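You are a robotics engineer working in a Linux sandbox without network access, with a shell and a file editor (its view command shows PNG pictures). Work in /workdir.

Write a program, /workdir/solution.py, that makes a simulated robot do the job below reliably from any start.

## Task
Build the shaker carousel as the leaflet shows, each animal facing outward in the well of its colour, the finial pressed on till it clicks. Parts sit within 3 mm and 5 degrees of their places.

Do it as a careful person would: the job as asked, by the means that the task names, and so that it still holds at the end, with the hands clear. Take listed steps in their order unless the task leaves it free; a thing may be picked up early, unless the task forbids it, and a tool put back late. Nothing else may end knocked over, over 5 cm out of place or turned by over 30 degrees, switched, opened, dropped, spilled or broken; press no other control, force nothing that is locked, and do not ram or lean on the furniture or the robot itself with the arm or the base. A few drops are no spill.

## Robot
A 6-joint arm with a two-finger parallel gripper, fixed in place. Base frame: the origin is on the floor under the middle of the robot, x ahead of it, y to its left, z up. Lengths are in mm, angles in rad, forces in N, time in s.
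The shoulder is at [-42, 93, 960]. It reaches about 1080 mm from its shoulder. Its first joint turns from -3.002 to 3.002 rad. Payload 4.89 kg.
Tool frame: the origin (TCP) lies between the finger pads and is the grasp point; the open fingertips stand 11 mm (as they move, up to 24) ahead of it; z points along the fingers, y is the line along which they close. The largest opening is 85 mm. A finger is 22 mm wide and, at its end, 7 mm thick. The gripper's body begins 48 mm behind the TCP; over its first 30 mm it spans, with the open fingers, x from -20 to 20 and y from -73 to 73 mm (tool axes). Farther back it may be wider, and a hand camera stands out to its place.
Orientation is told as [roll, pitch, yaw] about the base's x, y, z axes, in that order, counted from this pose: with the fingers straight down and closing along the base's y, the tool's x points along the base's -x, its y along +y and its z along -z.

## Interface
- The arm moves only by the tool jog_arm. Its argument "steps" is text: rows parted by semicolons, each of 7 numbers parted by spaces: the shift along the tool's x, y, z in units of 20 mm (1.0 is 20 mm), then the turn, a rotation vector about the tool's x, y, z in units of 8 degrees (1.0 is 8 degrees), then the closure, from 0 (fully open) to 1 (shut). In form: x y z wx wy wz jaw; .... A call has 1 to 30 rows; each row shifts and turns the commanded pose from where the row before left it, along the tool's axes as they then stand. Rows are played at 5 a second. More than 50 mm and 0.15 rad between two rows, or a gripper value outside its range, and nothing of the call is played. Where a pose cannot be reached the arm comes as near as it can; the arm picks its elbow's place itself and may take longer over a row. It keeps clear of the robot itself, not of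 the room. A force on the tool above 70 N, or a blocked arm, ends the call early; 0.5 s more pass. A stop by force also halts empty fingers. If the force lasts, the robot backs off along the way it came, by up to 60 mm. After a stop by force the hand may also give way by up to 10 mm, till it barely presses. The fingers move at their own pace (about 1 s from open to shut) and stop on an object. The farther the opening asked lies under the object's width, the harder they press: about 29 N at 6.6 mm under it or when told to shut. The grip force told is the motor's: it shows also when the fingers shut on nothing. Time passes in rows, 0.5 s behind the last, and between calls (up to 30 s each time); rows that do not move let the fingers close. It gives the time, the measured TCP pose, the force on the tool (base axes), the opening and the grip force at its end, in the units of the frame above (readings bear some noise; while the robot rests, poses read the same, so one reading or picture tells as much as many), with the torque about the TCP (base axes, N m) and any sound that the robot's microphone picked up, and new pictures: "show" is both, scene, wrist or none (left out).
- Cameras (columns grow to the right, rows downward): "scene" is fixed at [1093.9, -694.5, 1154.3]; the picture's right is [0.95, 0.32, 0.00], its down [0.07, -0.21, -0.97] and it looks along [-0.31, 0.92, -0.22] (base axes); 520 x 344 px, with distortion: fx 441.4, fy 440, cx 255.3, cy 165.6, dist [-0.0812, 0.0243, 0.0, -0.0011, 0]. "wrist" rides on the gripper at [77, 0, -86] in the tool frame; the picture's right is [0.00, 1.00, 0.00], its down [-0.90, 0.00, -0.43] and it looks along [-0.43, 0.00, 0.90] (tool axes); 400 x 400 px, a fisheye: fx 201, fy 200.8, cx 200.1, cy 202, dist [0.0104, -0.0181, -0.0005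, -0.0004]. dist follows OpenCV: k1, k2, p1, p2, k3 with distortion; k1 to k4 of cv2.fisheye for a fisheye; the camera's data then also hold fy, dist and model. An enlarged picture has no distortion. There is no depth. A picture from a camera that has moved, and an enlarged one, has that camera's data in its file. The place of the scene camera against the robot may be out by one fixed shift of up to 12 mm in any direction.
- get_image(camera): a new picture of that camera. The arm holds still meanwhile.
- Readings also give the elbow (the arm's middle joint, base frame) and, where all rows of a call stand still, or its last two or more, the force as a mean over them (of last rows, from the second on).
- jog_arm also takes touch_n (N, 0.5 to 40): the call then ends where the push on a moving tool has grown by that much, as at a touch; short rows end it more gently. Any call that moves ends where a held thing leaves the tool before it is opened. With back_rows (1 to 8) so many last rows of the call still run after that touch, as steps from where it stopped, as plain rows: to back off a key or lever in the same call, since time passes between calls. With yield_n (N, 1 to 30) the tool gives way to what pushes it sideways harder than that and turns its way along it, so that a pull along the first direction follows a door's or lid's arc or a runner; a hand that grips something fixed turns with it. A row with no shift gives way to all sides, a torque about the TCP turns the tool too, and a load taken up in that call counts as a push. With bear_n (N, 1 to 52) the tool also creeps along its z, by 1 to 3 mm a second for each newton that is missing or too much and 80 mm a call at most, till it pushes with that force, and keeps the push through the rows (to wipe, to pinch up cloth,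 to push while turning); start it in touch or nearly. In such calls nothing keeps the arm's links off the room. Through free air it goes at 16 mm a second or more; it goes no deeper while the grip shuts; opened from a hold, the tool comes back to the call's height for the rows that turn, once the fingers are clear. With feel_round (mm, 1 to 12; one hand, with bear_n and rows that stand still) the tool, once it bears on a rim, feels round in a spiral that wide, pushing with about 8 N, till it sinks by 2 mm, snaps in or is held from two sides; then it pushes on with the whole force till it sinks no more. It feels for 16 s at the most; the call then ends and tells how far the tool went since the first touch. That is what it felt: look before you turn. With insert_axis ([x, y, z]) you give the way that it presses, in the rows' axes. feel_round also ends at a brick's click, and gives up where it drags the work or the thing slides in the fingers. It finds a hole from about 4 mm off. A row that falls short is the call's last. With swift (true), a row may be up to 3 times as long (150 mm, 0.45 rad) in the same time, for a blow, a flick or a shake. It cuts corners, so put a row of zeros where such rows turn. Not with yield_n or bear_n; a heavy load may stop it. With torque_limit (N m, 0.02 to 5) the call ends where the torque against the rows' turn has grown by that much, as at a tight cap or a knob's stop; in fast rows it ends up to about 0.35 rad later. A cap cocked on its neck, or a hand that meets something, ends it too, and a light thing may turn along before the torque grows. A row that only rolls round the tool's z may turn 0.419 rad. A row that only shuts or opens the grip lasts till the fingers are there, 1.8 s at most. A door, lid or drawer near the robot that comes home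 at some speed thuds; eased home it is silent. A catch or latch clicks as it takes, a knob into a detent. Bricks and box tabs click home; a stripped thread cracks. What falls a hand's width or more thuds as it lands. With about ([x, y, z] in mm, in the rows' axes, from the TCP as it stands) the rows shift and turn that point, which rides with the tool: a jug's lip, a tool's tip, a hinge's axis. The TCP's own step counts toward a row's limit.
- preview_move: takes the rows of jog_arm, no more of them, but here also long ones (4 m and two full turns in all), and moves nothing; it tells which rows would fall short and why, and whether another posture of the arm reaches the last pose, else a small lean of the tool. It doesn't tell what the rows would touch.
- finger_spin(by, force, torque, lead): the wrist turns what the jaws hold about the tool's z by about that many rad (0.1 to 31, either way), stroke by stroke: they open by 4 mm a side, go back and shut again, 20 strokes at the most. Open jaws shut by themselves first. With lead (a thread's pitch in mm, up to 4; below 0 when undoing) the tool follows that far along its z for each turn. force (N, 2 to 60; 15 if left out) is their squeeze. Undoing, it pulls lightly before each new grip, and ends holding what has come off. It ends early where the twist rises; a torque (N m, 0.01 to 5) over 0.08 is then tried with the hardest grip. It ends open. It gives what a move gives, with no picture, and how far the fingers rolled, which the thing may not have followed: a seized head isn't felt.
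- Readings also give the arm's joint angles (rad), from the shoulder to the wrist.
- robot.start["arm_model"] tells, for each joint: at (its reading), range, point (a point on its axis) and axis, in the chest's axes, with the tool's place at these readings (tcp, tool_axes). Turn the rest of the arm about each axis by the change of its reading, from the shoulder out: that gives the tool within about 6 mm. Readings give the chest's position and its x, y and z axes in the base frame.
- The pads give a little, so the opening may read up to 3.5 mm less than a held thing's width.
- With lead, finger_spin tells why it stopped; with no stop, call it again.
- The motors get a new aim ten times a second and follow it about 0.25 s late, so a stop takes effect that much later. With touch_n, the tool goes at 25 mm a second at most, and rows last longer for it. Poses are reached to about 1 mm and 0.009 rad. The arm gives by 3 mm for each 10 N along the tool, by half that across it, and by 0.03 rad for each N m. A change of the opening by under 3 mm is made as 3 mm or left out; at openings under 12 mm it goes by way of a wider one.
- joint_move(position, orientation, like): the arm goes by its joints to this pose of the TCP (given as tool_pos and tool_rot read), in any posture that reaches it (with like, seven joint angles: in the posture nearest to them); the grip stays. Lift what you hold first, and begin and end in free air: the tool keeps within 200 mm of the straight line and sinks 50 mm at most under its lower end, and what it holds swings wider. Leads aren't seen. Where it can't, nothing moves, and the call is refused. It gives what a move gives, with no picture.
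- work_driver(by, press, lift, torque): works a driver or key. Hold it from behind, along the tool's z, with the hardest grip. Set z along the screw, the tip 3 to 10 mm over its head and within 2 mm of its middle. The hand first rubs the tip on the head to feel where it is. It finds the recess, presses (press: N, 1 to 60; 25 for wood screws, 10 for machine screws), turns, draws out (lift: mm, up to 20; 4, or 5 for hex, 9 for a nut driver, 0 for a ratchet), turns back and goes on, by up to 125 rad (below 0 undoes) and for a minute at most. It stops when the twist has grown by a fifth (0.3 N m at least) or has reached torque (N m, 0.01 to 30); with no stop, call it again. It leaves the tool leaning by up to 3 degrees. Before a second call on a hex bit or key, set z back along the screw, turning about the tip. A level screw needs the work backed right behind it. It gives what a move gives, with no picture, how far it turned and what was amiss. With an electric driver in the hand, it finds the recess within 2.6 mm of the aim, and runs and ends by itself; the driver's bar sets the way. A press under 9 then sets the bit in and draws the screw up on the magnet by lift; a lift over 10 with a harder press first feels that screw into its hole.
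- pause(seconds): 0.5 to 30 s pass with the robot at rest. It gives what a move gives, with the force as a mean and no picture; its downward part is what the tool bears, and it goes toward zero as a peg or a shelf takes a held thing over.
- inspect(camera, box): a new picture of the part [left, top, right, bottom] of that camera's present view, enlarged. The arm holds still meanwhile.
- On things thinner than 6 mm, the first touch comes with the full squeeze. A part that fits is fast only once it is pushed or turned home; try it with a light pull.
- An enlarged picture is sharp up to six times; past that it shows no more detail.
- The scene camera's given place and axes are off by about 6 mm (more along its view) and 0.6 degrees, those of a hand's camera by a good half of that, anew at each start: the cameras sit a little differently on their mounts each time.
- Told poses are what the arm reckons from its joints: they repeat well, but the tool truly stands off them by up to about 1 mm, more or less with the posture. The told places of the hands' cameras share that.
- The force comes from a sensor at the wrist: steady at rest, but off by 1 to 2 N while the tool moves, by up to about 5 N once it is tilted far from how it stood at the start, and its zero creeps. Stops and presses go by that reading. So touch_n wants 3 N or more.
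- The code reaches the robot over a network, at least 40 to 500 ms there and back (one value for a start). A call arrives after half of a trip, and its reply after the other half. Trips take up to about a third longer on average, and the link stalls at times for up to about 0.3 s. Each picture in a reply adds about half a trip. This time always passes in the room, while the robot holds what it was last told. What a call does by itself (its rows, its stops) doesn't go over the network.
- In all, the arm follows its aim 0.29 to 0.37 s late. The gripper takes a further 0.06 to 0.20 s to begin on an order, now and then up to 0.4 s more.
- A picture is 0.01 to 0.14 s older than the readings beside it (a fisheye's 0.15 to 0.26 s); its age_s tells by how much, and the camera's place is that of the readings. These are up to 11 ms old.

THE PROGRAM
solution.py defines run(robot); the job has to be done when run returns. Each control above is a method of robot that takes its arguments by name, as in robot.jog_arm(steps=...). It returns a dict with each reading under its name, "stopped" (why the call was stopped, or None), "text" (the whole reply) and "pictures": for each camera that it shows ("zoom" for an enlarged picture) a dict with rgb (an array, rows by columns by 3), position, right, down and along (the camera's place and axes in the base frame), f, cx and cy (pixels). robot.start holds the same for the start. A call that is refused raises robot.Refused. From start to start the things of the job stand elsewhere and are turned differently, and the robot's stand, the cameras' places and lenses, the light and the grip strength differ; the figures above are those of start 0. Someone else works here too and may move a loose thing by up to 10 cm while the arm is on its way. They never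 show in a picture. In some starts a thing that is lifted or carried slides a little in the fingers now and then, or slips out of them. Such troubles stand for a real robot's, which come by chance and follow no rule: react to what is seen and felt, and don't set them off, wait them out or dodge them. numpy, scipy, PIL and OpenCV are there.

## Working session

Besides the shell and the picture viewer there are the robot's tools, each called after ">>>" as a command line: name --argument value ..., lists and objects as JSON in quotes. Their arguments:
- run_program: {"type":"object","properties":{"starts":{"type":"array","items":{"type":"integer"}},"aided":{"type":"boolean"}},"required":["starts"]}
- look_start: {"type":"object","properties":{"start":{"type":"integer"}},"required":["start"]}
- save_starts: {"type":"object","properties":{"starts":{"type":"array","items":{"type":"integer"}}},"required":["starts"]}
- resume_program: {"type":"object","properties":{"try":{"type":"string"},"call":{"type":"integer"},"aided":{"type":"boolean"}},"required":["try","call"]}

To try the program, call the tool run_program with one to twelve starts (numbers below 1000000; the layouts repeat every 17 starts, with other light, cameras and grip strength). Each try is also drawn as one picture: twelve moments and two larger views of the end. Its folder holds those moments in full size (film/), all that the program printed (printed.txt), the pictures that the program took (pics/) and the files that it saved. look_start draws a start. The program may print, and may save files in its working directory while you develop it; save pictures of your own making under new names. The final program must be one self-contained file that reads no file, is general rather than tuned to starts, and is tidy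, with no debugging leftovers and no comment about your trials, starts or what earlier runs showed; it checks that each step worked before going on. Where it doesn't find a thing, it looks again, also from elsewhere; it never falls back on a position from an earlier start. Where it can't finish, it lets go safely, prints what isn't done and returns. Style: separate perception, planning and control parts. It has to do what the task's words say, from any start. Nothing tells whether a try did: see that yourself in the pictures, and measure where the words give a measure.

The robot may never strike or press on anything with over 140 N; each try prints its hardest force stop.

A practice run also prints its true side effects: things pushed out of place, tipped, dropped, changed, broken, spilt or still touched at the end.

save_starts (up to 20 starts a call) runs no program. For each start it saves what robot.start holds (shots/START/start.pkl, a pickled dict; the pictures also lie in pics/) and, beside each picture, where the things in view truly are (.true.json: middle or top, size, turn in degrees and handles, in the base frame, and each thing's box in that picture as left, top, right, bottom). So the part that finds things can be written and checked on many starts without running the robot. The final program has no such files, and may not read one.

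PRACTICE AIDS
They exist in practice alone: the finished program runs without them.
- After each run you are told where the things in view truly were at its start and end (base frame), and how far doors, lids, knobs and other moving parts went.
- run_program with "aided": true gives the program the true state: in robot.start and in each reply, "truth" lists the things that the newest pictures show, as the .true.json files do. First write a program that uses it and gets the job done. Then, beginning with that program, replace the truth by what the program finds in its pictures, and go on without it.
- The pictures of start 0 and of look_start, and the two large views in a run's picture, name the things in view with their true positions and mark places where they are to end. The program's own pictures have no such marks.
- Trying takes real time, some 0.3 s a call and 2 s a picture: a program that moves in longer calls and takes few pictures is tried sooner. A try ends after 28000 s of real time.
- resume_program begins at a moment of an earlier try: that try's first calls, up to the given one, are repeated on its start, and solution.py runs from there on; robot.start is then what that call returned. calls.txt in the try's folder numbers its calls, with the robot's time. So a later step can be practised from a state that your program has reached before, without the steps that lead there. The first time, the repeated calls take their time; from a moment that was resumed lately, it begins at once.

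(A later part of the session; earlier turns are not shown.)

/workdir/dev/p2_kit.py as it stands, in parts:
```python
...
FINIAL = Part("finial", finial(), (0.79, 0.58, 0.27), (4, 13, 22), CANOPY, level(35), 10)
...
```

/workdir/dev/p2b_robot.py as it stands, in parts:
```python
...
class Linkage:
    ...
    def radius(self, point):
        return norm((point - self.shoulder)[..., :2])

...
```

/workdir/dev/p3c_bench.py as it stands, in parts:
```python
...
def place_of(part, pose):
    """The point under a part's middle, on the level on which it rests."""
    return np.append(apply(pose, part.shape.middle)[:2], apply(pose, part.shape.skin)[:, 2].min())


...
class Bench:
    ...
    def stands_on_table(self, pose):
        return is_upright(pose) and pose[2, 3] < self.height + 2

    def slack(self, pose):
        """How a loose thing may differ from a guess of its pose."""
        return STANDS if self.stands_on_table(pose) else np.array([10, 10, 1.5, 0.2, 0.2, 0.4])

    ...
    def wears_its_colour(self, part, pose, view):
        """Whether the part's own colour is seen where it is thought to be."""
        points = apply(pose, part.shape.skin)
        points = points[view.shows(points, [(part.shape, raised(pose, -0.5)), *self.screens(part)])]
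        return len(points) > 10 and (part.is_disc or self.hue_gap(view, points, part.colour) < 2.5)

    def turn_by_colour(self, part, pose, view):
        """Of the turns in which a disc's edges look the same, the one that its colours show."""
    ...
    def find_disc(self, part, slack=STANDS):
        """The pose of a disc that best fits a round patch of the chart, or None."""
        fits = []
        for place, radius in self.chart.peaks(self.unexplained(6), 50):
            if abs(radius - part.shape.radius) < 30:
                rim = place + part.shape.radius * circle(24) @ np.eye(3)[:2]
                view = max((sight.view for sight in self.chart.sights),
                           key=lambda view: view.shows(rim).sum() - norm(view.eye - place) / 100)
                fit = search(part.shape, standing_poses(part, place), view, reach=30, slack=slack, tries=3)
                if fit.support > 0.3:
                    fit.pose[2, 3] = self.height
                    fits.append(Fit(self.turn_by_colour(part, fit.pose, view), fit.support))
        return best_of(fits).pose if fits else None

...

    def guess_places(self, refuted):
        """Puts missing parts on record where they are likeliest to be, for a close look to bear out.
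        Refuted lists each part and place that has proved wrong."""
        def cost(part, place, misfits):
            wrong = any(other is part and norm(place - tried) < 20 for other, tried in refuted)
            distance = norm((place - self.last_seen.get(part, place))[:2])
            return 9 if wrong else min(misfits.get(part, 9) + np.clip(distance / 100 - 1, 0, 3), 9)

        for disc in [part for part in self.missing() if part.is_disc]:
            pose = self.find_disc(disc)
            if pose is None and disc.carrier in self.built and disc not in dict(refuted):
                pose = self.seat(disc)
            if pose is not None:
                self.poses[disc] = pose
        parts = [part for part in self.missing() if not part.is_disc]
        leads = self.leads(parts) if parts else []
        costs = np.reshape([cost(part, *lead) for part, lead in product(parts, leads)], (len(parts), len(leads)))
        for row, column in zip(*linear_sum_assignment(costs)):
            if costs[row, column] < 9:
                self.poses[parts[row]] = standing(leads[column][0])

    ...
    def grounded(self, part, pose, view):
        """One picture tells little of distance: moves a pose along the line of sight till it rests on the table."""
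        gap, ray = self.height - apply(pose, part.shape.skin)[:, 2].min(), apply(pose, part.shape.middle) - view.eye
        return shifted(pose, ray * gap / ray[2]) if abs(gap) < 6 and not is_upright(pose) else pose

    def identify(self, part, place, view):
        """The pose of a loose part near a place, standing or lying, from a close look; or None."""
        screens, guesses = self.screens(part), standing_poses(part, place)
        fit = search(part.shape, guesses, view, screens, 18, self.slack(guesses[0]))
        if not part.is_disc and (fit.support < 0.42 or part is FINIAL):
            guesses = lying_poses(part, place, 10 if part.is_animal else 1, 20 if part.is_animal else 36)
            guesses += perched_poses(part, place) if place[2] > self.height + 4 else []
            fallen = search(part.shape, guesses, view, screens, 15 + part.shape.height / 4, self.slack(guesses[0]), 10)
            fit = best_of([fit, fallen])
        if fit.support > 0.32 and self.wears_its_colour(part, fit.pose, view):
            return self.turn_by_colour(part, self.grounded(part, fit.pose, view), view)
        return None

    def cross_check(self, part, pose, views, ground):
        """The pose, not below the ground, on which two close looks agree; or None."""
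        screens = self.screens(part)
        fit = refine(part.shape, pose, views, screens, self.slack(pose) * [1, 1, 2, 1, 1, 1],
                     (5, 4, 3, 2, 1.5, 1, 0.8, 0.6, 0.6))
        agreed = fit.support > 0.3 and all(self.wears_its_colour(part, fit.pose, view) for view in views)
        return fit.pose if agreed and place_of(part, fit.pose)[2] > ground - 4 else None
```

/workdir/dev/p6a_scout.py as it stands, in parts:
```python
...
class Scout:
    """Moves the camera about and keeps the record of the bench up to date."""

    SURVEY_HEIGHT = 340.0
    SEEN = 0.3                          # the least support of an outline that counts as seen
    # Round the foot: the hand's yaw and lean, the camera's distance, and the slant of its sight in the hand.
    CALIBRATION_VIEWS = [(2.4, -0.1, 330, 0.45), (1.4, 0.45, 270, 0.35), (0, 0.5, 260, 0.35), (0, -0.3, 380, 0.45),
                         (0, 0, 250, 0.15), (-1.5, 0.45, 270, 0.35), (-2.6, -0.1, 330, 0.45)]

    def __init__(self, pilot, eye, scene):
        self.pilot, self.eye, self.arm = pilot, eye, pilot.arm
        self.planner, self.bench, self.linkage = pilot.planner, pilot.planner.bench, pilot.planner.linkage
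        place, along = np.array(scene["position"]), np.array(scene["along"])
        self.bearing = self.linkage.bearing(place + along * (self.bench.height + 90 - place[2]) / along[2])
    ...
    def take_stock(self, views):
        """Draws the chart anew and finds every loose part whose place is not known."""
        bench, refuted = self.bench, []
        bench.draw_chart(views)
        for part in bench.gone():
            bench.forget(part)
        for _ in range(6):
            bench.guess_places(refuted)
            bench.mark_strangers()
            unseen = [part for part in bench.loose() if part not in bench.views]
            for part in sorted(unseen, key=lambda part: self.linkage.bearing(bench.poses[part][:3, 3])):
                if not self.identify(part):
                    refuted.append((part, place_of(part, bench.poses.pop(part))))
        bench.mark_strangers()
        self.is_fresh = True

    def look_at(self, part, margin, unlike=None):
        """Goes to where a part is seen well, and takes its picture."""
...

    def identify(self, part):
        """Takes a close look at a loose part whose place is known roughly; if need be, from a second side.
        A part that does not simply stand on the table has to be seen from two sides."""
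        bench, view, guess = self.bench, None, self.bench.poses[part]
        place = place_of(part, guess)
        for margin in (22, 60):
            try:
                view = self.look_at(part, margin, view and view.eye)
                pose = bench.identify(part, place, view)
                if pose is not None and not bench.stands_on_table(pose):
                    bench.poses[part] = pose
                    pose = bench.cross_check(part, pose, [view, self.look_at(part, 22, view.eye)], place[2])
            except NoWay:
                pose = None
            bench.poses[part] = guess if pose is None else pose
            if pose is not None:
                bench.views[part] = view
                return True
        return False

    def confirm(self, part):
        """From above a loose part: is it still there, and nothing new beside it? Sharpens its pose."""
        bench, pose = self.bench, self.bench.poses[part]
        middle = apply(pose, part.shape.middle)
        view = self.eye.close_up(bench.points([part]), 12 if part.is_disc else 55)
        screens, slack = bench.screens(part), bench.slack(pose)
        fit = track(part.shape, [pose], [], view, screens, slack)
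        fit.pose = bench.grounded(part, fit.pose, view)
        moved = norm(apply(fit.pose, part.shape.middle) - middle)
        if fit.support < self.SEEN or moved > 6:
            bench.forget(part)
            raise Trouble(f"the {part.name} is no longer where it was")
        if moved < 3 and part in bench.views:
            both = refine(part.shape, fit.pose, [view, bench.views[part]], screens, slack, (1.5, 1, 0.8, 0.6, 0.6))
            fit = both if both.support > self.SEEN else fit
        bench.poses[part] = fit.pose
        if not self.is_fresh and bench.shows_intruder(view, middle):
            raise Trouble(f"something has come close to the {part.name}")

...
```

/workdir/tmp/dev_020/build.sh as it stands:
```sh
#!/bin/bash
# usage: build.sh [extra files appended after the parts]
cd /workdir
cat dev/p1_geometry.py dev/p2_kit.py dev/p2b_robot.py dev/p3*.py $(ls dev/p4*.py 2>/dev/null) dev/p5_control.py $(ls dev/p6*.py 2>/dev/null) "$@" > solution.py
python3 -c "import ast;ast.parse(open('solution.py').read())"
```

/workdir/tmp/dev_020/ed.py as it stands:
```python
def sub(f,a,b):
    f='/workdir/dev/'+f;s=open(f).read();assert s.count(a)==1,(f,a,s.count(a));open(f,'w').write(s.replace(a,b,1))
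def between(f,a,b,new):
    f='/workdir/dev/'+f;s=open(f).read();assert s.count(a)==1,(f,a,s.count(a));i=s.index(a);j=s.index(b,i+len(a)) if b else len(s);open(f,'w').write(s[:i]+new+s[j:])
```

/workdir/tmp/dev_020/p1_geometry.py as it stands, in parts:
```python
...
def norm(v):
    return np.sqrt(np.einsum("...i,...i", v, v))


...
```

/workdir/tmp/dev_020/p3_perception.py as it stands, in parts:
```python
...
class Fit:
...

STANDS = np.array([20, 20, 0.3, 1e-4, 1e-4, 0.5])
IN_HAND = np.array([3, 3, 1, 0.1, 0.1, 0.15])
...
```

View /workdir/tmp/a.png

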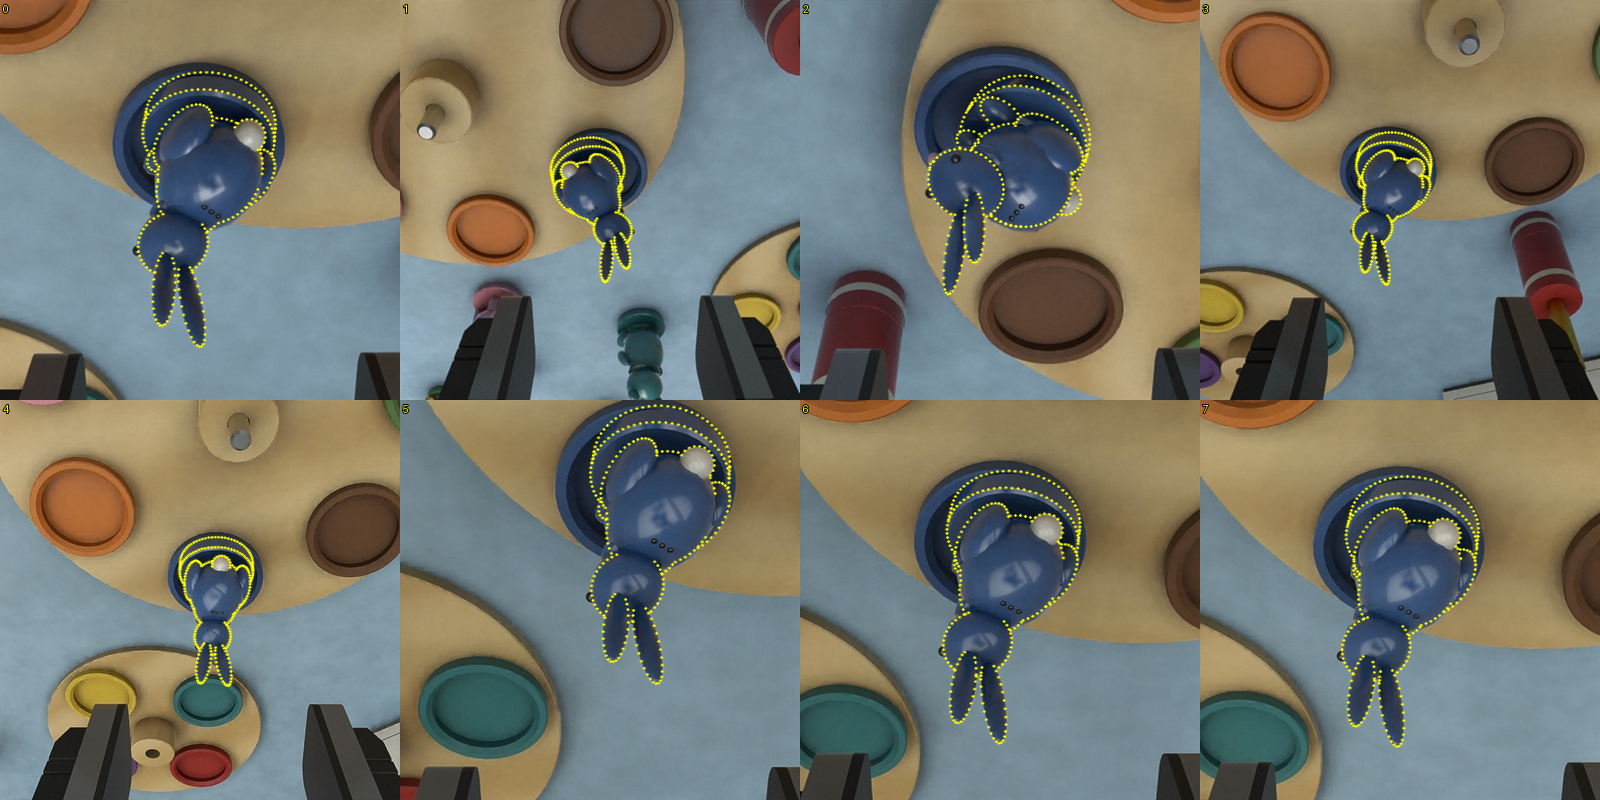

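```bash
cd /workdir/dev; python3 - <<'E'
from ed import *
f='p3c_bench.py'
sub(f,'"""The pose of a loose part near a place, standing or lying, from a close look; or None."""','"""The fit of a loose part near a place, standing or fallen, from a close look; or None."""')
sub(f,'if not part.is_disc and (fit.support < 0.42 or part is FINIAL):','if not part.is_disc and (fit.support < CLEARLY_SEEN or part is FINIAL):')
sub(f,'''        if fit.support > 0.32 and self.wears_its_colour(part, fit.pose, view):
            return self.turn_by_colour(part, self.grounded(part, fit.pose, view), view)
''','''        if fit.support > SEEN and self.wears_its_colour(part, fit.pose, view):
            return Fit(self.turn_by_colour(part, self.grounded(part, fit.pose, view), view), fit.support)
''')
sub(f,'"""The pose, not below the ground, on which two close looks agree; or None."""','"""The fit, not below the ground, on which two close looks agree; or None."""')
sub(f,'agreed = fit.support > 0.3 and','agreed = fit.support > SEEN and')
sub(f,'return fit.pose if agreed and','return fit if agreed and')
sub(f,'                if fit.support > 0.3:','                if fit.support > SEEN:')
sub(f,'''self.slack(pose) * [1, 1, 2, 1, 1, 1],
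                     (5,''','''self.slack(pose) * [1, 1, 2, 1, 1, 1],
                     (5,''')
sub('p3_perception.py','''STANDS = np.array''','''SEEN, CLEARLY_SEEN = 0.3, 0.42          # the least support of an outline for that
STANDS = np.array''')
f='p6a_scout.py'
sub(f,'''    SEEN = 0.3                          # the least support of an outline that counts as seen
''','')
s=open(f).read().replace('self.SEEN','SEEN');open(f,'w').write(s)
between(f,'    def identify(self','    def confirm','''    def identify(self, part):
        """Takes a close look at a loose part whose place is known roughly; if need be, from a second side.
        Unless it is clearly seen to stand on the table, two looks have to agree."""
        bench, view, guess = self.bench, None, self.bench.poses[part]
        place = place_of(part, guess)
        for margin in (22, 60):
            try:
                view = self.look_at(part, margin, view and view.eye)
                fit = bench.identify(part, place, view)
                if fit and not (fit.support > CLEARLY_SEEN and bench.stands_on_table(fit.pose)):
                    bench.poses[part] = fit.pose
                    fit = bench.cross_check(part, fit.pose, [view, self.look_at(part, 22, view.eye)], place[2])
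            except NoWay:
                fit = None
            if fit:
                bench.poses[part], bench.views[part] = fit.pose, view
                return True
            bench.poses[part] = guess
        return False

''')
sub(f,'bench.guess_places(refuted)','bench.guess_places(refuted, self.linkage)')
f='p3c_bench.py'
sub(f,'def guess_places(self, refuted):','def guess_places(self, refuted, linkage):')
sub(f,'''            wrong = any(other is part and norm(place - tried) < 20 for other, tried in refuted)
            distance = norm((place - self.last_seen.get(part, place))[:2])
            return 9 if wrong else min(''','''            if linkage.radius(place) > 1100 or any(other is part and norm(place - at) < 20 for other, at in refuted):
                return 9
            distance = norm((place - self.last_seen.get(part, place))[:2])
            return min(''')
E
cd ..; dev/build.sh dev/harness.py; awk 'length>120{print FILENAME": "FNR": "length}' dev/p*.py
```

```text
(no output)
```

>>> run_program --starts '[35,41,43,45,46,47,48,49,50,54]' --aided true

```text
start 35: the program ran to its end; ended at 1560 s after 749 calls; force stops 0; side effects: none; picture: runs/022_start35/film.png
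truly, at the start (base frame, mm): carousel foot middle [570.0, 595.0, 778.0], turned -45.0 degrees; brass bearing middle [489.0, 466.0, 745.0], turned -50.0 degrees; large tray middle [407.0, 884.0, 754.0], turned 97.0 degrees; hen shaker middle [852.0, 310.0, 771.0], turned -98.0 degrees; pig shaker middle [712.0, 421.0, 761.0], turned 59.0 degrees; fox shaker middle [895.0, 182.0, 778.0], turned -163.0 degrees; rabbit shaker middle [683.0, 321.0, 776.0], turned 95.0 degrees; bear shaker middle [740.0, 243.0, 775.0], turned -116.0 degrees; owl shaker middle [651.0, 484.0, 774.0], turned 134.0 degrees; cat shaker middle [604.0, 362.0, 778.0], turned 63.0 degrees; thick column middle [340.0, 652.0, 796.0], turned -92.0 degrees; small tray middle [830.0, 571.0, 754.0], turned -52.0 degrees; hen shaker middle [831.0, 212.0, 771.0], turned 18.0 degrees; owl shaker middle [802.0, 418.0, 774.0], turned 138.0 degrees; dog shaker middle [643.0, 259.0, 778.0], turned 96.0 degrees; bear shaker middle [756.0, 339.0, 775.0], turned 124.0 degrees
truly, at the end (base frame, mm): carousel foot middle [570.0, 595.0, 778.0], turned -45.0 degrees; large tray middle [570.0, 595.0, 784.0], turned 85.0 degrees; hen shaker middle [655.0, 587.0, 807.0], turned 85.0 degrees; pig shaker middle [629.0, 656.0, 797.0], turned 136.0 degrees; fox shaker middle [559.0, 680.0, 814.0], turned -171.0 degrees; rabbit shaker middle [499.0, 638.0, 812.0], turned -121.0 degrees; bear shaker middle [492.0, 566.0, 811.0], turned -70.0 degrees; owl shaker middle [544.0, 513.0, 810.0], turned -18.0 degrees; cat shaker middle [616.0, 524.0, 814.0], turned 33.0 degrees; thick column middle [570.0, 595.0, 854.0], turned -122.0 degrees; small tray middle [570.0, 595.0, 878.0], turned 83.0 degrees; hen shaker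 middle [623.0, 589.0, 901.0], turned 84.0 degrees; owl shaker middle [576.0, 648.0, 904.0], turned 173.0 degrees; dog shaker middle [519.0, 601.0, 908.0], turned -97.0 degrees; bear shaker middle [564.0, 542.0, 905.0], turned -8.0 degrees; thin column middle [570.0, 595.0, 946.0], turned -53.0 degrees
Setback: the finial has slipped out of the fingers.
Setback: the fingers met something at the finial.
Setback: the fingers met something at the finial.
Setback: the fingers met something at the finial.
Setback: the fingers met something at the finial.
Setback: the fingers met something at the finial.
Setback: the fingers met something at the finial.
Setback: the fingers met something at the finial.
Setback: the fingers met something at the finial.
Setback: the fingers met something at the finial.
Not done: the finial.

start 41: the program ran to its end; ended at 1231 s after 493 calls; force stops 0; side effects: none; picture: runs/022_start41/film.png
truly, at the start (base frame, mm): carousel foot middle [601.0, 101.0, 778.0], turned 71.0 degrees; brass bearing middle [854.0, 204.0, 745.0], turned -132.0 degrees; large tray middle [831.0, 378.0, 754.0], turned 177.0 degrees; hen shaker middle [653.0, -239.0, 771.0], turned 129.0 degrees; pig shaker middle [891.0, -123.0, 761.0], turned -97.0 degrees; fox shaker middle [656.0, -316.0, 778.0], turned 63.0 degrees; rabbit shaker middle [496.0, -63.0, 776.0], turned -26.0 degrees; bear shaker middle [500.0, -361.0, 775.0], turned 83.0 degrees; owl shaker middle [598.0, -70.0, 774.0], turned -11.0 degrees; cat shaker middle [545.0, -168.0, 778.0], turned -130.0 degrees; thick column middle [568.0, 489.0, 796.0], turned -133.0 degrees; small tray middle [853.0, 15.0, 754.0], turned 104.0 degrees; hen shaker middle [556.0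, -272.0, 771.0], turned 100.0 degrees; owl shaker middle [763.0, -135.0, 774.0], turned 104.0 degrees; dog shaker middle [479.0, -127.0, 778.0], turned -2.0 degrees; bear shaker middle [855.0, -189.0, 775.0], turned 130.0 degrees
truly, at the end (base frame, mm): carousel foot middle [601.0, 101.0, 778.0], turned 71.0 degrees; large tray middle [601.0, 101.0, 784.0], turned 157.0 degrees; hen shaker middle [634.0, 179.0, 807.0], turned 157.0 degrees; pig shaker middle [560.0, 175.0, 797.0], turned -151.0 degrees; fox shaker middle [518.0, 115.0, 814.0], turned -99.0 degrees; rabbit shaker middle [538.0, 45.0, 812.0], turned -48.0 degrees; bear shaker middle [605.0, 16.0, 811.0], turned 3.0 degrees; owl shaker middle [670.0, 51.0, 810.0], turned 55.0 degrees; cat shaker middle [682.0, 124.0, 814.0], turned 106.0 degrees; thick column middle [601.0, 101.0, 854.0], turned -179.0 degrees; small tray middle [601.0, 101.0, 878.0], turned 158.0 degrees; hen shaker middle [621.0, 151.0, 901.0], turned 158.0 degrees; owl shaker middle [551.0, 122.0, 904.0], turned -112.0 degrees; dog shaker middle [581.0, 53.0, 908.0], turned -22.0 degrees; bear shaker middle [650.0, 80.0, 905.0], turned 68.0 degrees; thin column middle [601.0, 101.0, 946.0], turned -121.0 degrees
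Setback: the fingers did not close on the pink pig.
The carousel is built and the finial has clicked.

start 43: the program ran to its end; ended at 1388 s after 555 calls; force stops 0; side effects: none; picture: runs/022_start43/film.png
truly, at the start (base frame, mm): carousel foot middle [580.0, 460.0, 778.0], turned -41.0 degrees; brass bearing middle [375.0, 505.0, 745.0], turned -80.0 degrees; large tray middle [521.0, 750.0, 754.0], turned -134.0 degrees; hen shaker middle [695.0, 668.0, 771.0], turned -55.0 degrees; pig shaker middle [764.0, 356.0, 761.0], turned -8.0 degrees; fox shaker middle [726.0, 85.0, 778.0], turned -108.0 degrees; rabbit shaker middle [912.0, 279.0, 776.0], turned -127.0 degrees; bear shaker middle [1031.0, 168.0, 775.0], turned 72.0 degrees; owl shaker middle [852.0, 20.0, 774.0], turned -157.0 degrees; cat shaker middle [826.0, 275.0, 778.0], turned 172.0 degrees; thick column middle [258.0, 691.0, 796.0], turned -72.0 degrees; small tray middle [862.0, 493.0, 754.0], turned -41.0 degrees; hen shaker middle [698.0, 193.0, 771.0], turned 158.0 degrees; owl shaker middle [931.0, 191.0, 774.0], turned 173.0 degrees; dog shaker middle [791.0, 209.0, 778.0], turned 93.0 degrees; bear shaker middle [654.0, 273.0, 775.0], turned -18.0 degrees
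truly, at the end (base frame, mm): carousel foot middle [580.0, 460.0, 778.0], turned -41.0 degrees; large tray middle [580.0, 460.0, 784.0], turned -152.0 degrees; hen shaker middle [540.0, 535.0, 807.0], turned -153.0 degrees; fox shaker middle [515.0, 405.0, 814.0], turned -49.0 degrees; rabbit shaker middle [582.0, 376.0, 812.0], turned 3.0 degrees; bear shaker middle [648.0, 409.0, 811.0], turned 53.0 degrees; owl shaker middle [663.0, 481.0, 810.0], turned 105.0 degrees; cat shaker middle [614.0, 538.0, 814.0], turned 155.0 degrees; thick column middle [580.0, 460.0, 854.0], turned -112.0 degrees; small tray middle [580.0, 460.0, 878.0], turned -153.0 degrees; hen shaker middle [555.0, 507.0, 901.0], turned -153.0 degrees; owl shaker middle [532.0, 436.0, 904.0], turned -62.0 degrees; dog shaker middle [604.0, 414.0, 908.0], turned 27.0 degrees; bear shaker middle [626.0, 485.0, 905.0], turned 117.0 degrees; thin column middle [579.0, 460.0, 946.0], turned -57.0 degrees; striped roof middle [579.0, 461.0, 973.0], turned 163.0 degrees
Setback: the brown bear does not sit right.
Setback: the red dog has slipped out of the fingers.
The carousel is built and the finial has clicked.

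start 45: the program ran to its end; ended at 1026 s after 451 calls; force stops 0; side effects: none; picture: runs/022_start45/film.png
truly, at the start (base frame, mm): carousel foot middle [479.0, 612.0, 778.0], turned -48.0 degrees; brass bearing middle [284.0, 731.0, 745.0], turned 154.0 degrees; large tray middle [377.0, 933.0, 754.0], turned 112.0 degrees; hen shaker middle [571.0, 410.0, 771.0], turned -48.0 degrees; pig shaker middle [512.0, 338.0, 761.0], turned 123.0 degrees; fox shaker middle [407.0, 458.0, 778.0], turned -66.0 degrees; rabbit shaker middle [767.0, 183.0, 776.0], turned -29.0 degrees; bear shaker middle [779.0, 270.0, 775.0], turned -27.0 degrees; owl shaker middle [655.0, 300.0, 774.0], turned -99.0 degrees; cat shaker middle [558.0, 284.0, 778.0], turned 15.0 degrees; thick column middle [346.0, 521.0, 796.0], turned -4.0 degrees; small tray middle [751.0, 532.0, 754.0], turned -59.0 degrees; hen shaker middle [668.0, 181.0, 771.0], turned -130.0 degrees; owl shaker middle [888.0, 303.0, 774.0], turned 115.0 degrees; dog shaker middle [606.0, 357.0, 778.0], turned 139.0 degrees; bear shaker middle [444.0, 383.0, 775.0], turned 35.0 degrees
truly, at the end (base frame, mm): carousel foot middle [479.0, 612.0, 778.0], turned -48.0 degrees; large tray middle [479.0, 612.0, 784.0], turned 81.0 degrees; hen shaker middle [563.0, 598.0, 807.0], turned 82.0 degrees; pig shaker middle [542.0, 669.0, 797.0], turned 132.0 degrees; fox shaker middle [473.0, 696.0, 814.0], turned -176.0 degrees; rabbit shaker middle [409.0, 659.0, 812.0], turned -125.0 degrees; bear shaker middle [398.0, 588.0, 811.0], turned -74.0 degrees; owl shaker middle [447.0, 532.0, 810.0], turned -22.0 degrees; cat shaker middle [521.0, 538.0, 814.0], turned 28.0 degrees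; thick column middle [479.0, 611.0, 854.0], turned -13.0 degrees; small tray middle [479.0, 611.0, 878.0], turned 81.0 degrees; hen shaker middle [532.0, 603.0, 901.0], turned 81.0 degrees; owl shaker middle [487.0, 665.0, 904.0], turned 171.0 degrees; dog shaker middle [427.0, 620.0, 908.0], turned -99.0 degrees; bear shaker middle [469.0, 558.0, 905.0], turned -9.0 degrees; thin column middle [479.0, 611.0, 946.0], turned -69.0 degrees
The carousel is built and the finial has clicked.

start 46: the program ran to its end; ended at 945 s after 486 calls; force stops 0; side effects: none; picture: runs/022_start46/film.png
truly, at the start (base frame, mm): carousel foot middle [540.0, 601.0, 778.0], turned -31.0 degrees; brass bearing middle [288.0, 807.0, 745.0], turned -163.0 degrees; large tray middle [461.0, 907.0, 754.0], turned -44.0 degrees; hen shaker middle [715.0, 213.0, 771.0], turned -66.0 degrees; pig shaker middle [627.0, 444.0, 761.0], turned 167.0 degrees; fox shaker middle [767.0, 351.0, 778.0], turned -45.0 degrees; rabbit shaker middle [758.0, 272.0, 776.0], turned 110.0 degrees; bear shaker middle [842.0, 324.0, 775.0], turned 152.0 degrees; owl shaker middle [635.0, 306.0, 774.0], turned -82.0 degrees; cat shaker middle [667.0, 374.0, 778.0], turned -87.0 degrees; thick column middle [658.0, 708.0, 796.0], turned 35.0 degrees; small tray middle [832.0, 558.0, 754.0], turned -49.0 degrees; hen shaker middle [823.0, 209.0, 771.0], turned -8.0 degrees; owl shaker middle [924.0, 229.0, 774.0], turned -25.0 degrees; dog shaker middle [450.0, 465.0, 778.0], turned 88.0 degrees; bear shaker middle [732.0, 472.0, 775.0], turned 2.0 degrees
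truly, at the end (base frame, mm): carousel foot middle [539.0, 601.0, 778.0], turned -31.0 degrees; large tray middle [539.0, 601.0, 784.0], turned -67.0 degrees; hen shaker middle [462.0, 568.0, 807.0], turned -67.0 degrees; pig shaker middle [516.0, 519.0, 797.0], turned -16.0 degrees; fox shaker middle [589.0, 532.0, 814.0], turned 36.0 degrees; rabbit shaker middle [622.0, 596.0, 812.0], turned 86.0 degrees; bear shaker middle [596.0, 665.0, 811.0], turned 138.0 degrees; owl shaker middle [523.0, 685.0, 810.0], turned -170.0 degrees; cat shaker middle [465.0, 641.0, 814.0], turned -119.0 degrees; thick column middle [539.0, 601.0, 854.0], turned 34.0 degrees; small tray middle [539.0, 601.0, 878.0], turned -67.0 degrees; hen shaker middle [490.0, 580.0, 901.0], turned -67.0 degrees; owl shaker middle [560.0, 551.0, 904.0], turned 23.0 degrees; dog shaker middle [587.0, 621.0, 908.0], turned 113.0 degrees; bear shaker middle [518.0, 651.0, 905.0], turned -157.0 degrees; thin column middle [538.0, 601.0, 946.0], turned -104.0 degrees
Setback: the brown bear cannot be put there as it is held.
The carousel is built and the finial has clicked.

start 47: the program ran to its end; ended at 360 s after 175 calls; force stops 0; side effects: none; picture: runs/022_start47/film.png
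truly, at the start (base frame, mm): carousel foot middle [747.0, 198.0, 778.0], turned 175.0 degrees; brass bearing middle [698.0, 674.0, 745.0], turned 10.0 degrees; large tray middle [814.0, 453.0, 754.0], turned -90.0 degrees; hen shaker middle [919.0, 247.0, 771.0], turned -133.0 degrees; pig shaker middle [687.0, -195.0, 761.0], turned 41.0 degrees; fox shaker middle [572.0, -147.0, 778.0], turned -169.0 degrees; rabbit shaker middle [738.0, 26.0, 776.0], turned -152.0 degrees; bear shaker middle [563.0, -42.0, 775.0], turned -129.0 degrees; owl shaker middle [903.0, -138.0, 774.0], turned 154.0 degrees; cat shaker middle [657.0, -325.0, 778.0], turned 13.0 degrees; thick column middle [563.0, 188.0, 796.0], turned 10.0 degrees; small tray middle [890.0, -8.0, 754.0], turned -92.0 degrees; hen shaker middle [804.0, -131.0, 771.0], turned 107.0 degrees; owl shaker middle [607.0, 45.0, 774.0], turned -80.0 degrees; dog shaker middle [558.0, -320.0, 778.0], turned -66.0 degrees; bear shaker middle [680.0, -90.0, 775.0], turned -159.0 degrees
truly, at the end (base frame, mm): carousel foot middle [747.0, 198.0, 778.0], turned 175.0 degrees; large tray middle [747.0, 197.0, 784.0], turned -109.0 degrees; hen shaker middle [919.0, 247.0, 771.0], turned -133.0 degrees; pig shaker middle [687.0, -195.0, 761.0], turned 41.0 degrees; fox shaker middle [572.0, -147.0, 778.0], turned -169.0 degrees; rabbit shaker middle [738.0, 26.0, 776.0], turned -152.0 degrees; bear shaker middle [563.0, -42.0, 775.0], turned -129.0 degrees; owl shaker middle [903.0, -138.0, 774.0], turned 154.0 degrees; cat shaker middle [657.0, -325.0, 778.0], turned 13.0 degrees; thick column middle [563.0, 188.0, 796.0], turned 10.0 degrees; small tray middle [890.0, -8.0, 754.0], turned -92.0 degrees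; hen shaker middle [804.0, -131.0, 771.0], turned 107.0 degrees; owl shaker middle [607.0, 45.0, 774.0], turned -80.0 degrees; dog shaker middle [558.0, -320.0, 778.0], turned -66.0 degrees; bear shaker middle [680.0, -90.0, 775.0], turned -159.0 degrees; thin column middle [641.0, 473.0, 794.0], turned -68.0 degrees
Setback: the large tray does not go in.
Setback: the large tray cannot be put there as it is held.
Setback: the large tray cannot be put there as it is held.
Setback: the large tray cannot be put there as it is held.
Setback: the large tray cannot be put there as it is held.
Setback: the large tray cannot be put there as it is held.
Setback: the large tray cannot be put there as it is held.
Setback: the large tray cannot be put there as it is held.
Setback: the large tray cannot be put there as it is held.
Not done: the large tray, the white hen, the blue rabbit, the green owl, the pink pig, the brown bear, the black cat, the orange fox, the thick column, the small tray, the yellow hen, the red dog, the purple owl, the teal bear, the thin column, the canopy, the finial.

start 48: the program ran to its end; ended at 984 s after 503 calls; force stops 0; side effects: none; picture: runs/022_start48/film.png
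truly, at the start (base frame, mm): carousel foot middle [471.0, 492.0, 778.0], turned 97.0 degrees; brass bearing middle [98.0, 796.0, 745.0], turned 24.0 degrees; large tray middle [291.0, 892.0, 754.0], turned -44.0 degrees; hen shaker middle [672.0, 610.0, 771.0], turned -108.0 degrees; pig shaker middle [873.0, 272.0, 761.0], turned 141.0 degrees; fox shaker middle [758.0, 189.0, 778.0], turned -93.0 degrees; rabbit shaker middle [555.0, 246.0, 776.0], turned 161.0 degrees; bear shaker middle [860.0, 150.0, 775.0], turned -21.0 degrees; owl shaker middle [713.0, 330.0, 774.0], turned 94.0 degrees; cat shaker middle [797.0, 117.0, 778.0], turned -117.0 degrees; thick column middle [294.0, 652.0, 796.0], turned 46.0 degrees; small tray middle [785.0, 452.0, 754.0], turned -50.0 degrees; hen shaker middle [580.0, 354.0, 771.0], turned -137.0 degrees; owl shaker middle [643.0, 401.0, 774.0], turned 90.0 degrees; dog shaker middle [644.0, 274.0, 778.0], turned 94.0 degrees; bear shaker middle [697.0, 236.0, 775.0], turned 28.0 degrees
truly, at the end (base frame, mm): carousel foot middle [470.0, 492.0, 778.0], turned 97.0 degrees; large tray middle [470.0, 492.0, 784.0], turned -69.0 degrees; hen shaker middle [392.0, 461.0, 807.0], turned -69.0 degrees; pig shaker middle [446.0, 411.0, 797.0], turned -17.0 degrees; fox shaker middle [517.0, 421.0, 814.0], turned 35.0 degrees; rabbit shaker middle [554.0, 486.0, 812.0], turned 85.0 degrees; bear shaker middle [529.0, 554.0, 811.0], turned 138.0 degrees; owl shaker middle [457.0, 577.0, 810.0], turned -172.0 degrees; cat shaker middle [397.0, 535.0, 814.0], turned -120.0 degrees; thick column middle [470.0, 492.0, 854.0], turned 22.0 degrees; small tray middle [470.0, 492.0, 878.0], turned -69.0 degrees; hen shaker middle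 [421.0, 473.0, 901.0], turned -68.0 degrees; owl shaker middle [489.0, 442.0, 904.0], turned 21.0 degrees; dog shaker middle [518.0, 510.0, 908.0], turned 112.0 degrees; bear shaker middle [451.0, 542.0, 905.0], turned -159.0 degrees; thin column middle [470.0, 492.0, 946.0], turned -66.0 degrees
Setback: the green owl does not sit right.
The carousel is built and the finial has clicked.

start 49: the program ran to its end; ended at 1101 s after 527 calls; force stops 0; side effects: none; picture: runs/022_start49/film.png
truly, at the start (base frame, mm): carousel foot middle [540.0, 639.0, 778.0], turned -40.0 degrees; brass bearing middle [352.0, 608.0, 745.0], turned -172.0 degrees; large tray middle [366.0, 904.0, 754.0], turned -122.0 degrees; hen shaker middle [759.0, 180.0, 771.0], turned -139.0 degrees; pig shaker middle [541.0, 422.0, 761.0], turned 153.0 degrees; fox shaker middle [840.0, 277.0, 778.0], turned 36.0 degrees; rabbit shaker middle [686.0, 447.0, 776.0], turned 100.0 degrees; bear shaker middle [942.0, 303.0, 775.0], turned 136.0 degrees; owl shaker middle [725.0, 253.0, 774.0], turned -61.0 degrees; cat shaker middle [635.0, 264.0, 778.0], turned -138.0 degrees; thick column middle [321.0, 685.0, 796.0], turned 55.0 degrees; small tray middle [781.0, 612.0, 754.0], turned -45.0 degrees; hen shaker middle [669.0, 329.0, 771.0], turned 44.0 degrees; owl shaker middle [629.0, 407.0, 774.0], turned -37.0 degrees; dog shaker middle [582.0, 482.0, 778.0], turned -41.0 degrees; bear shaker middle [694.0, 737.0, 775.0], turned 8.0 degrees
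truly, at the end (base frame, mm): carousel foot middle [540.0, 639.0, 778.0], turned -40.0 degrees; large tray middle [540.0, 639.0, 784.0], turned -135.0 degrees; hen shaker middle [480.0, 699.0, 807.0], turned -135.0 degrees; pig shaker middle [455.0, 630.0, 797.0], turned -84.0 degrees; fox shaker middle [495.0, 568.0, 814.0], turned -32.0 degrees; rabbit shaker middle [567.0, 559.0, 812.0], turned 16.0 degrees; bear shaker middle [620.0, 610.0, 811.0], turned 71.0 degrees; owl shaker middle [613.0, 685.0, 810.0], turned 123.0 degrees; cat shaker middle [550.0, 723.0, 814.0], turned 172.0 degrees; thick column middle [540.0, 639.0, 854.0], turned 24.0 degrees; small tray middle [540.0, 640.0, 878.0], turned -136.0 degrees; hen shaker middle [502.0, 678.0, 901.0], turned -136.0 degrees; owl shaker middle [501.0, 602.0, 904.0], turned -46.0 degrees; dog shaker middle [577.0, 603.0, 908.0], turned 44.0 degrees; bear shaker middle [578.0, 678.0, 905.0], turned 134.0 degrees; thin column middle [540.0, 639.0, 946.0], turned -60.0 degrees
Setback: the red dog has slid down in the fingers.
Setting it down as it is: the red dog has slid down in the fingers.
The carousel is built and the finial has clicked.

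start 50: the program ran to its end; ended at 1021 s after 445 calls; force stops 0; side effects: none; picture: runs/022_start50/film.png
truly, at the start (base frame, mm): carousel foot middle [566.0, 404.0, 778.0], turned -48.0 degrees; brass bearing middle [434.0, 486.0, 745.0], turned -97.0 degrees; large tray middle [511.0, 684.0, 754.0], turned -41.0 degrees; hen shaker middle [443.0, 317.0, 771.0], turned 180.0 degrees; pig shaker middle [896.0, 19.0, 761.0], turned 162.0 degrees; fox shaker middle [812.0, 87.0, 778.0], turned 50.0 degrees; rabbit shaker middle [755.0, 227.0, 776.0], turned -25.0 degrees; bear shaker middle [867.0, 124.0, 775.0], turned 47.0 degrees; owl shaker middle [692.0, 583.0, 774.0], turned -180.0 degrees; cat shaker middle [650.0, 169.0, 778.0], turned 169.0 degrees; thick column middle [356.0, 432.0, 796.0], turned 115.0 degrees; small tray middle [845.0, 383.0, 754.0], turned -40.0 degrees; hen shaker middle [754.0, 36.0, 771.0], turned 37.0 degrees; owl shaker middle [584.0, 219.0, 774.0], turned 107.0 degrees; dog shaker middle [689.0, 314.0, 778.0], turned 142.0 degrees; bear shaker middle [752.0, 142.0, 775.0], turned -36.0 degrees
truly, at the end (base frame, mm): carousel foot middle [566.0, 404.0, 778.0], turned -48.0 degrees; large tray middle [566.0, 404.0, 784.0], turned -65.0 degrees; hen shaker middle [490.0, 368.0, 807.0], turned -65.0 degrees; pig shaker middle [546.0, 321.0, 797.0], turned -15.0 degrees; fox shaker middle [619.0, 337.0, 814.0], turned 37.0 degrees; rabbit shaker middle [651.0, 402.0, 812.0], turned 87.0 degrees; bear shaker middle [622.0, 469.0, 811.0], turned 141.0 degrees; owl shaker middle [548.0, 488.0, 810.0], turned -168.0 degrees; cat shaker middle [491.0, 442.0, 814.0], turned -117.0 degrees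; thick column middle [566.0, 404.0, 854.0], turned 94.0 degrees; small tray middle [566.0, 404.0, 878.0], turned -66.0 degrees; hen shaker middle [518.0, 382.0, 901.0], turned -65.0 degrees; owl shaker middle [588.0, 356.0, 904.0], turned 24.0 degrees; dog shaker middle [615.0, 425.0, 908.0], turned 112.0 degrees; bear shaker middle [544.0, 453.0, 905.0], turned -156.0 degrees; thin column middle [566.0, 404.0, 946.0], turned -60.0 degrees
The carousel is built and the finial has clicked.

start 54: the program ran to its end; ended at 1047 s after 451 calls; force stops 0; side effects: none; picture: runs/022_start54/film.png
truly, at the start (base frame, mm): carousel foot middle [363.0, 619.0, 778.0], turned -52.0 degrees; brass bearing middle [443.0, 815.0, 745.0], turned 57.0 degrees; large tray middle [249.0, 862.0, 754.0], turned -51.0 degrees; hen shaker middle [439.0, 381.0, 771.0], turned 111.0 degrees; pig shaker middle [787.0, 404.0, 761.0], turned -153.0 degrees; fox shaker middle [644.0, 259.0, 778.0], turned 116.0 degrees; rabbit shaker middle [260.0, 510.0, 776.0], turned -24.0 degrees; bear shaker middle [371.0, 418.0, 775.0], turned -156.0 degrees; owl shaker middle [468.0, 494.0, 774.0], turned 34.0 degrees; cat shaker middle [589.0, 462.0, 778.0], turned -81.0 degrees; thick column middle [-21.0, 903.0, 796.0], turned -42.0 degrees; small tray middle [653.0, 587.0, 754.0], turned -50.0 degrees; hen shaker middle [627.0, 159.0, 771.0], turned -124.0 degrees; owl shaker middle [517.0, 411.0, 774.0], turned 18.0 degrees; dog shaker middle [769.0, 311.0, 778.0], turned -10.0 degrees; bear shaker middle [565.0, 207.0, 775.0], turned -39.0 degrees
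truly, at the end (base frame, mm): carousel foot middle [364.0, 617.0, 778.0], turned -52.0 degrees; large tray middle [364.0, 617.0, 784.0], turned -66.0 degrees; hen shaker middle [287.0, 583.0, 807.0], turned -67.0 degrees; pig shaker middle [342.0, 535.0, 797.0], turned -15.0 degrees; fox shaker middle [414.0, 549.0, 814.0], turned 37.0 degrees; rabbit shaker middle [448.0, 614.0, 812.0], turned 85.0 degrees; bear shaker middle [419.0, 681.0, 811.0], turned 139.0 degrees; owl shaker middle [348.0, 702.0, 810.0], turned -170.0 degrees; cat shaker middle [290.0, 657.0, 814.0], turned -118.0 degrees; thick column middle [364.0, 617.0, 854.0], turned -86.0 degrees; small tray middle [364.0, 617.0, 878.0], turned -67.0 degrees; hen shaker middle [316.0, 597.0, 901.0], turned -67.0 degrees; owl shaker middle [385.0, 568.0, 904.0], turned 23.0 degrees; dog shaker middle [412.0, 638.0, 908.0], turned 113.0 degrees; bear shaker middle [343.0, 667.0, 905.0], turned -157.0 degrees; thin column middle [364.0, 617.0, 946.0], turned -32.0 degrees
The carousel is built and the finial has clicked.
```

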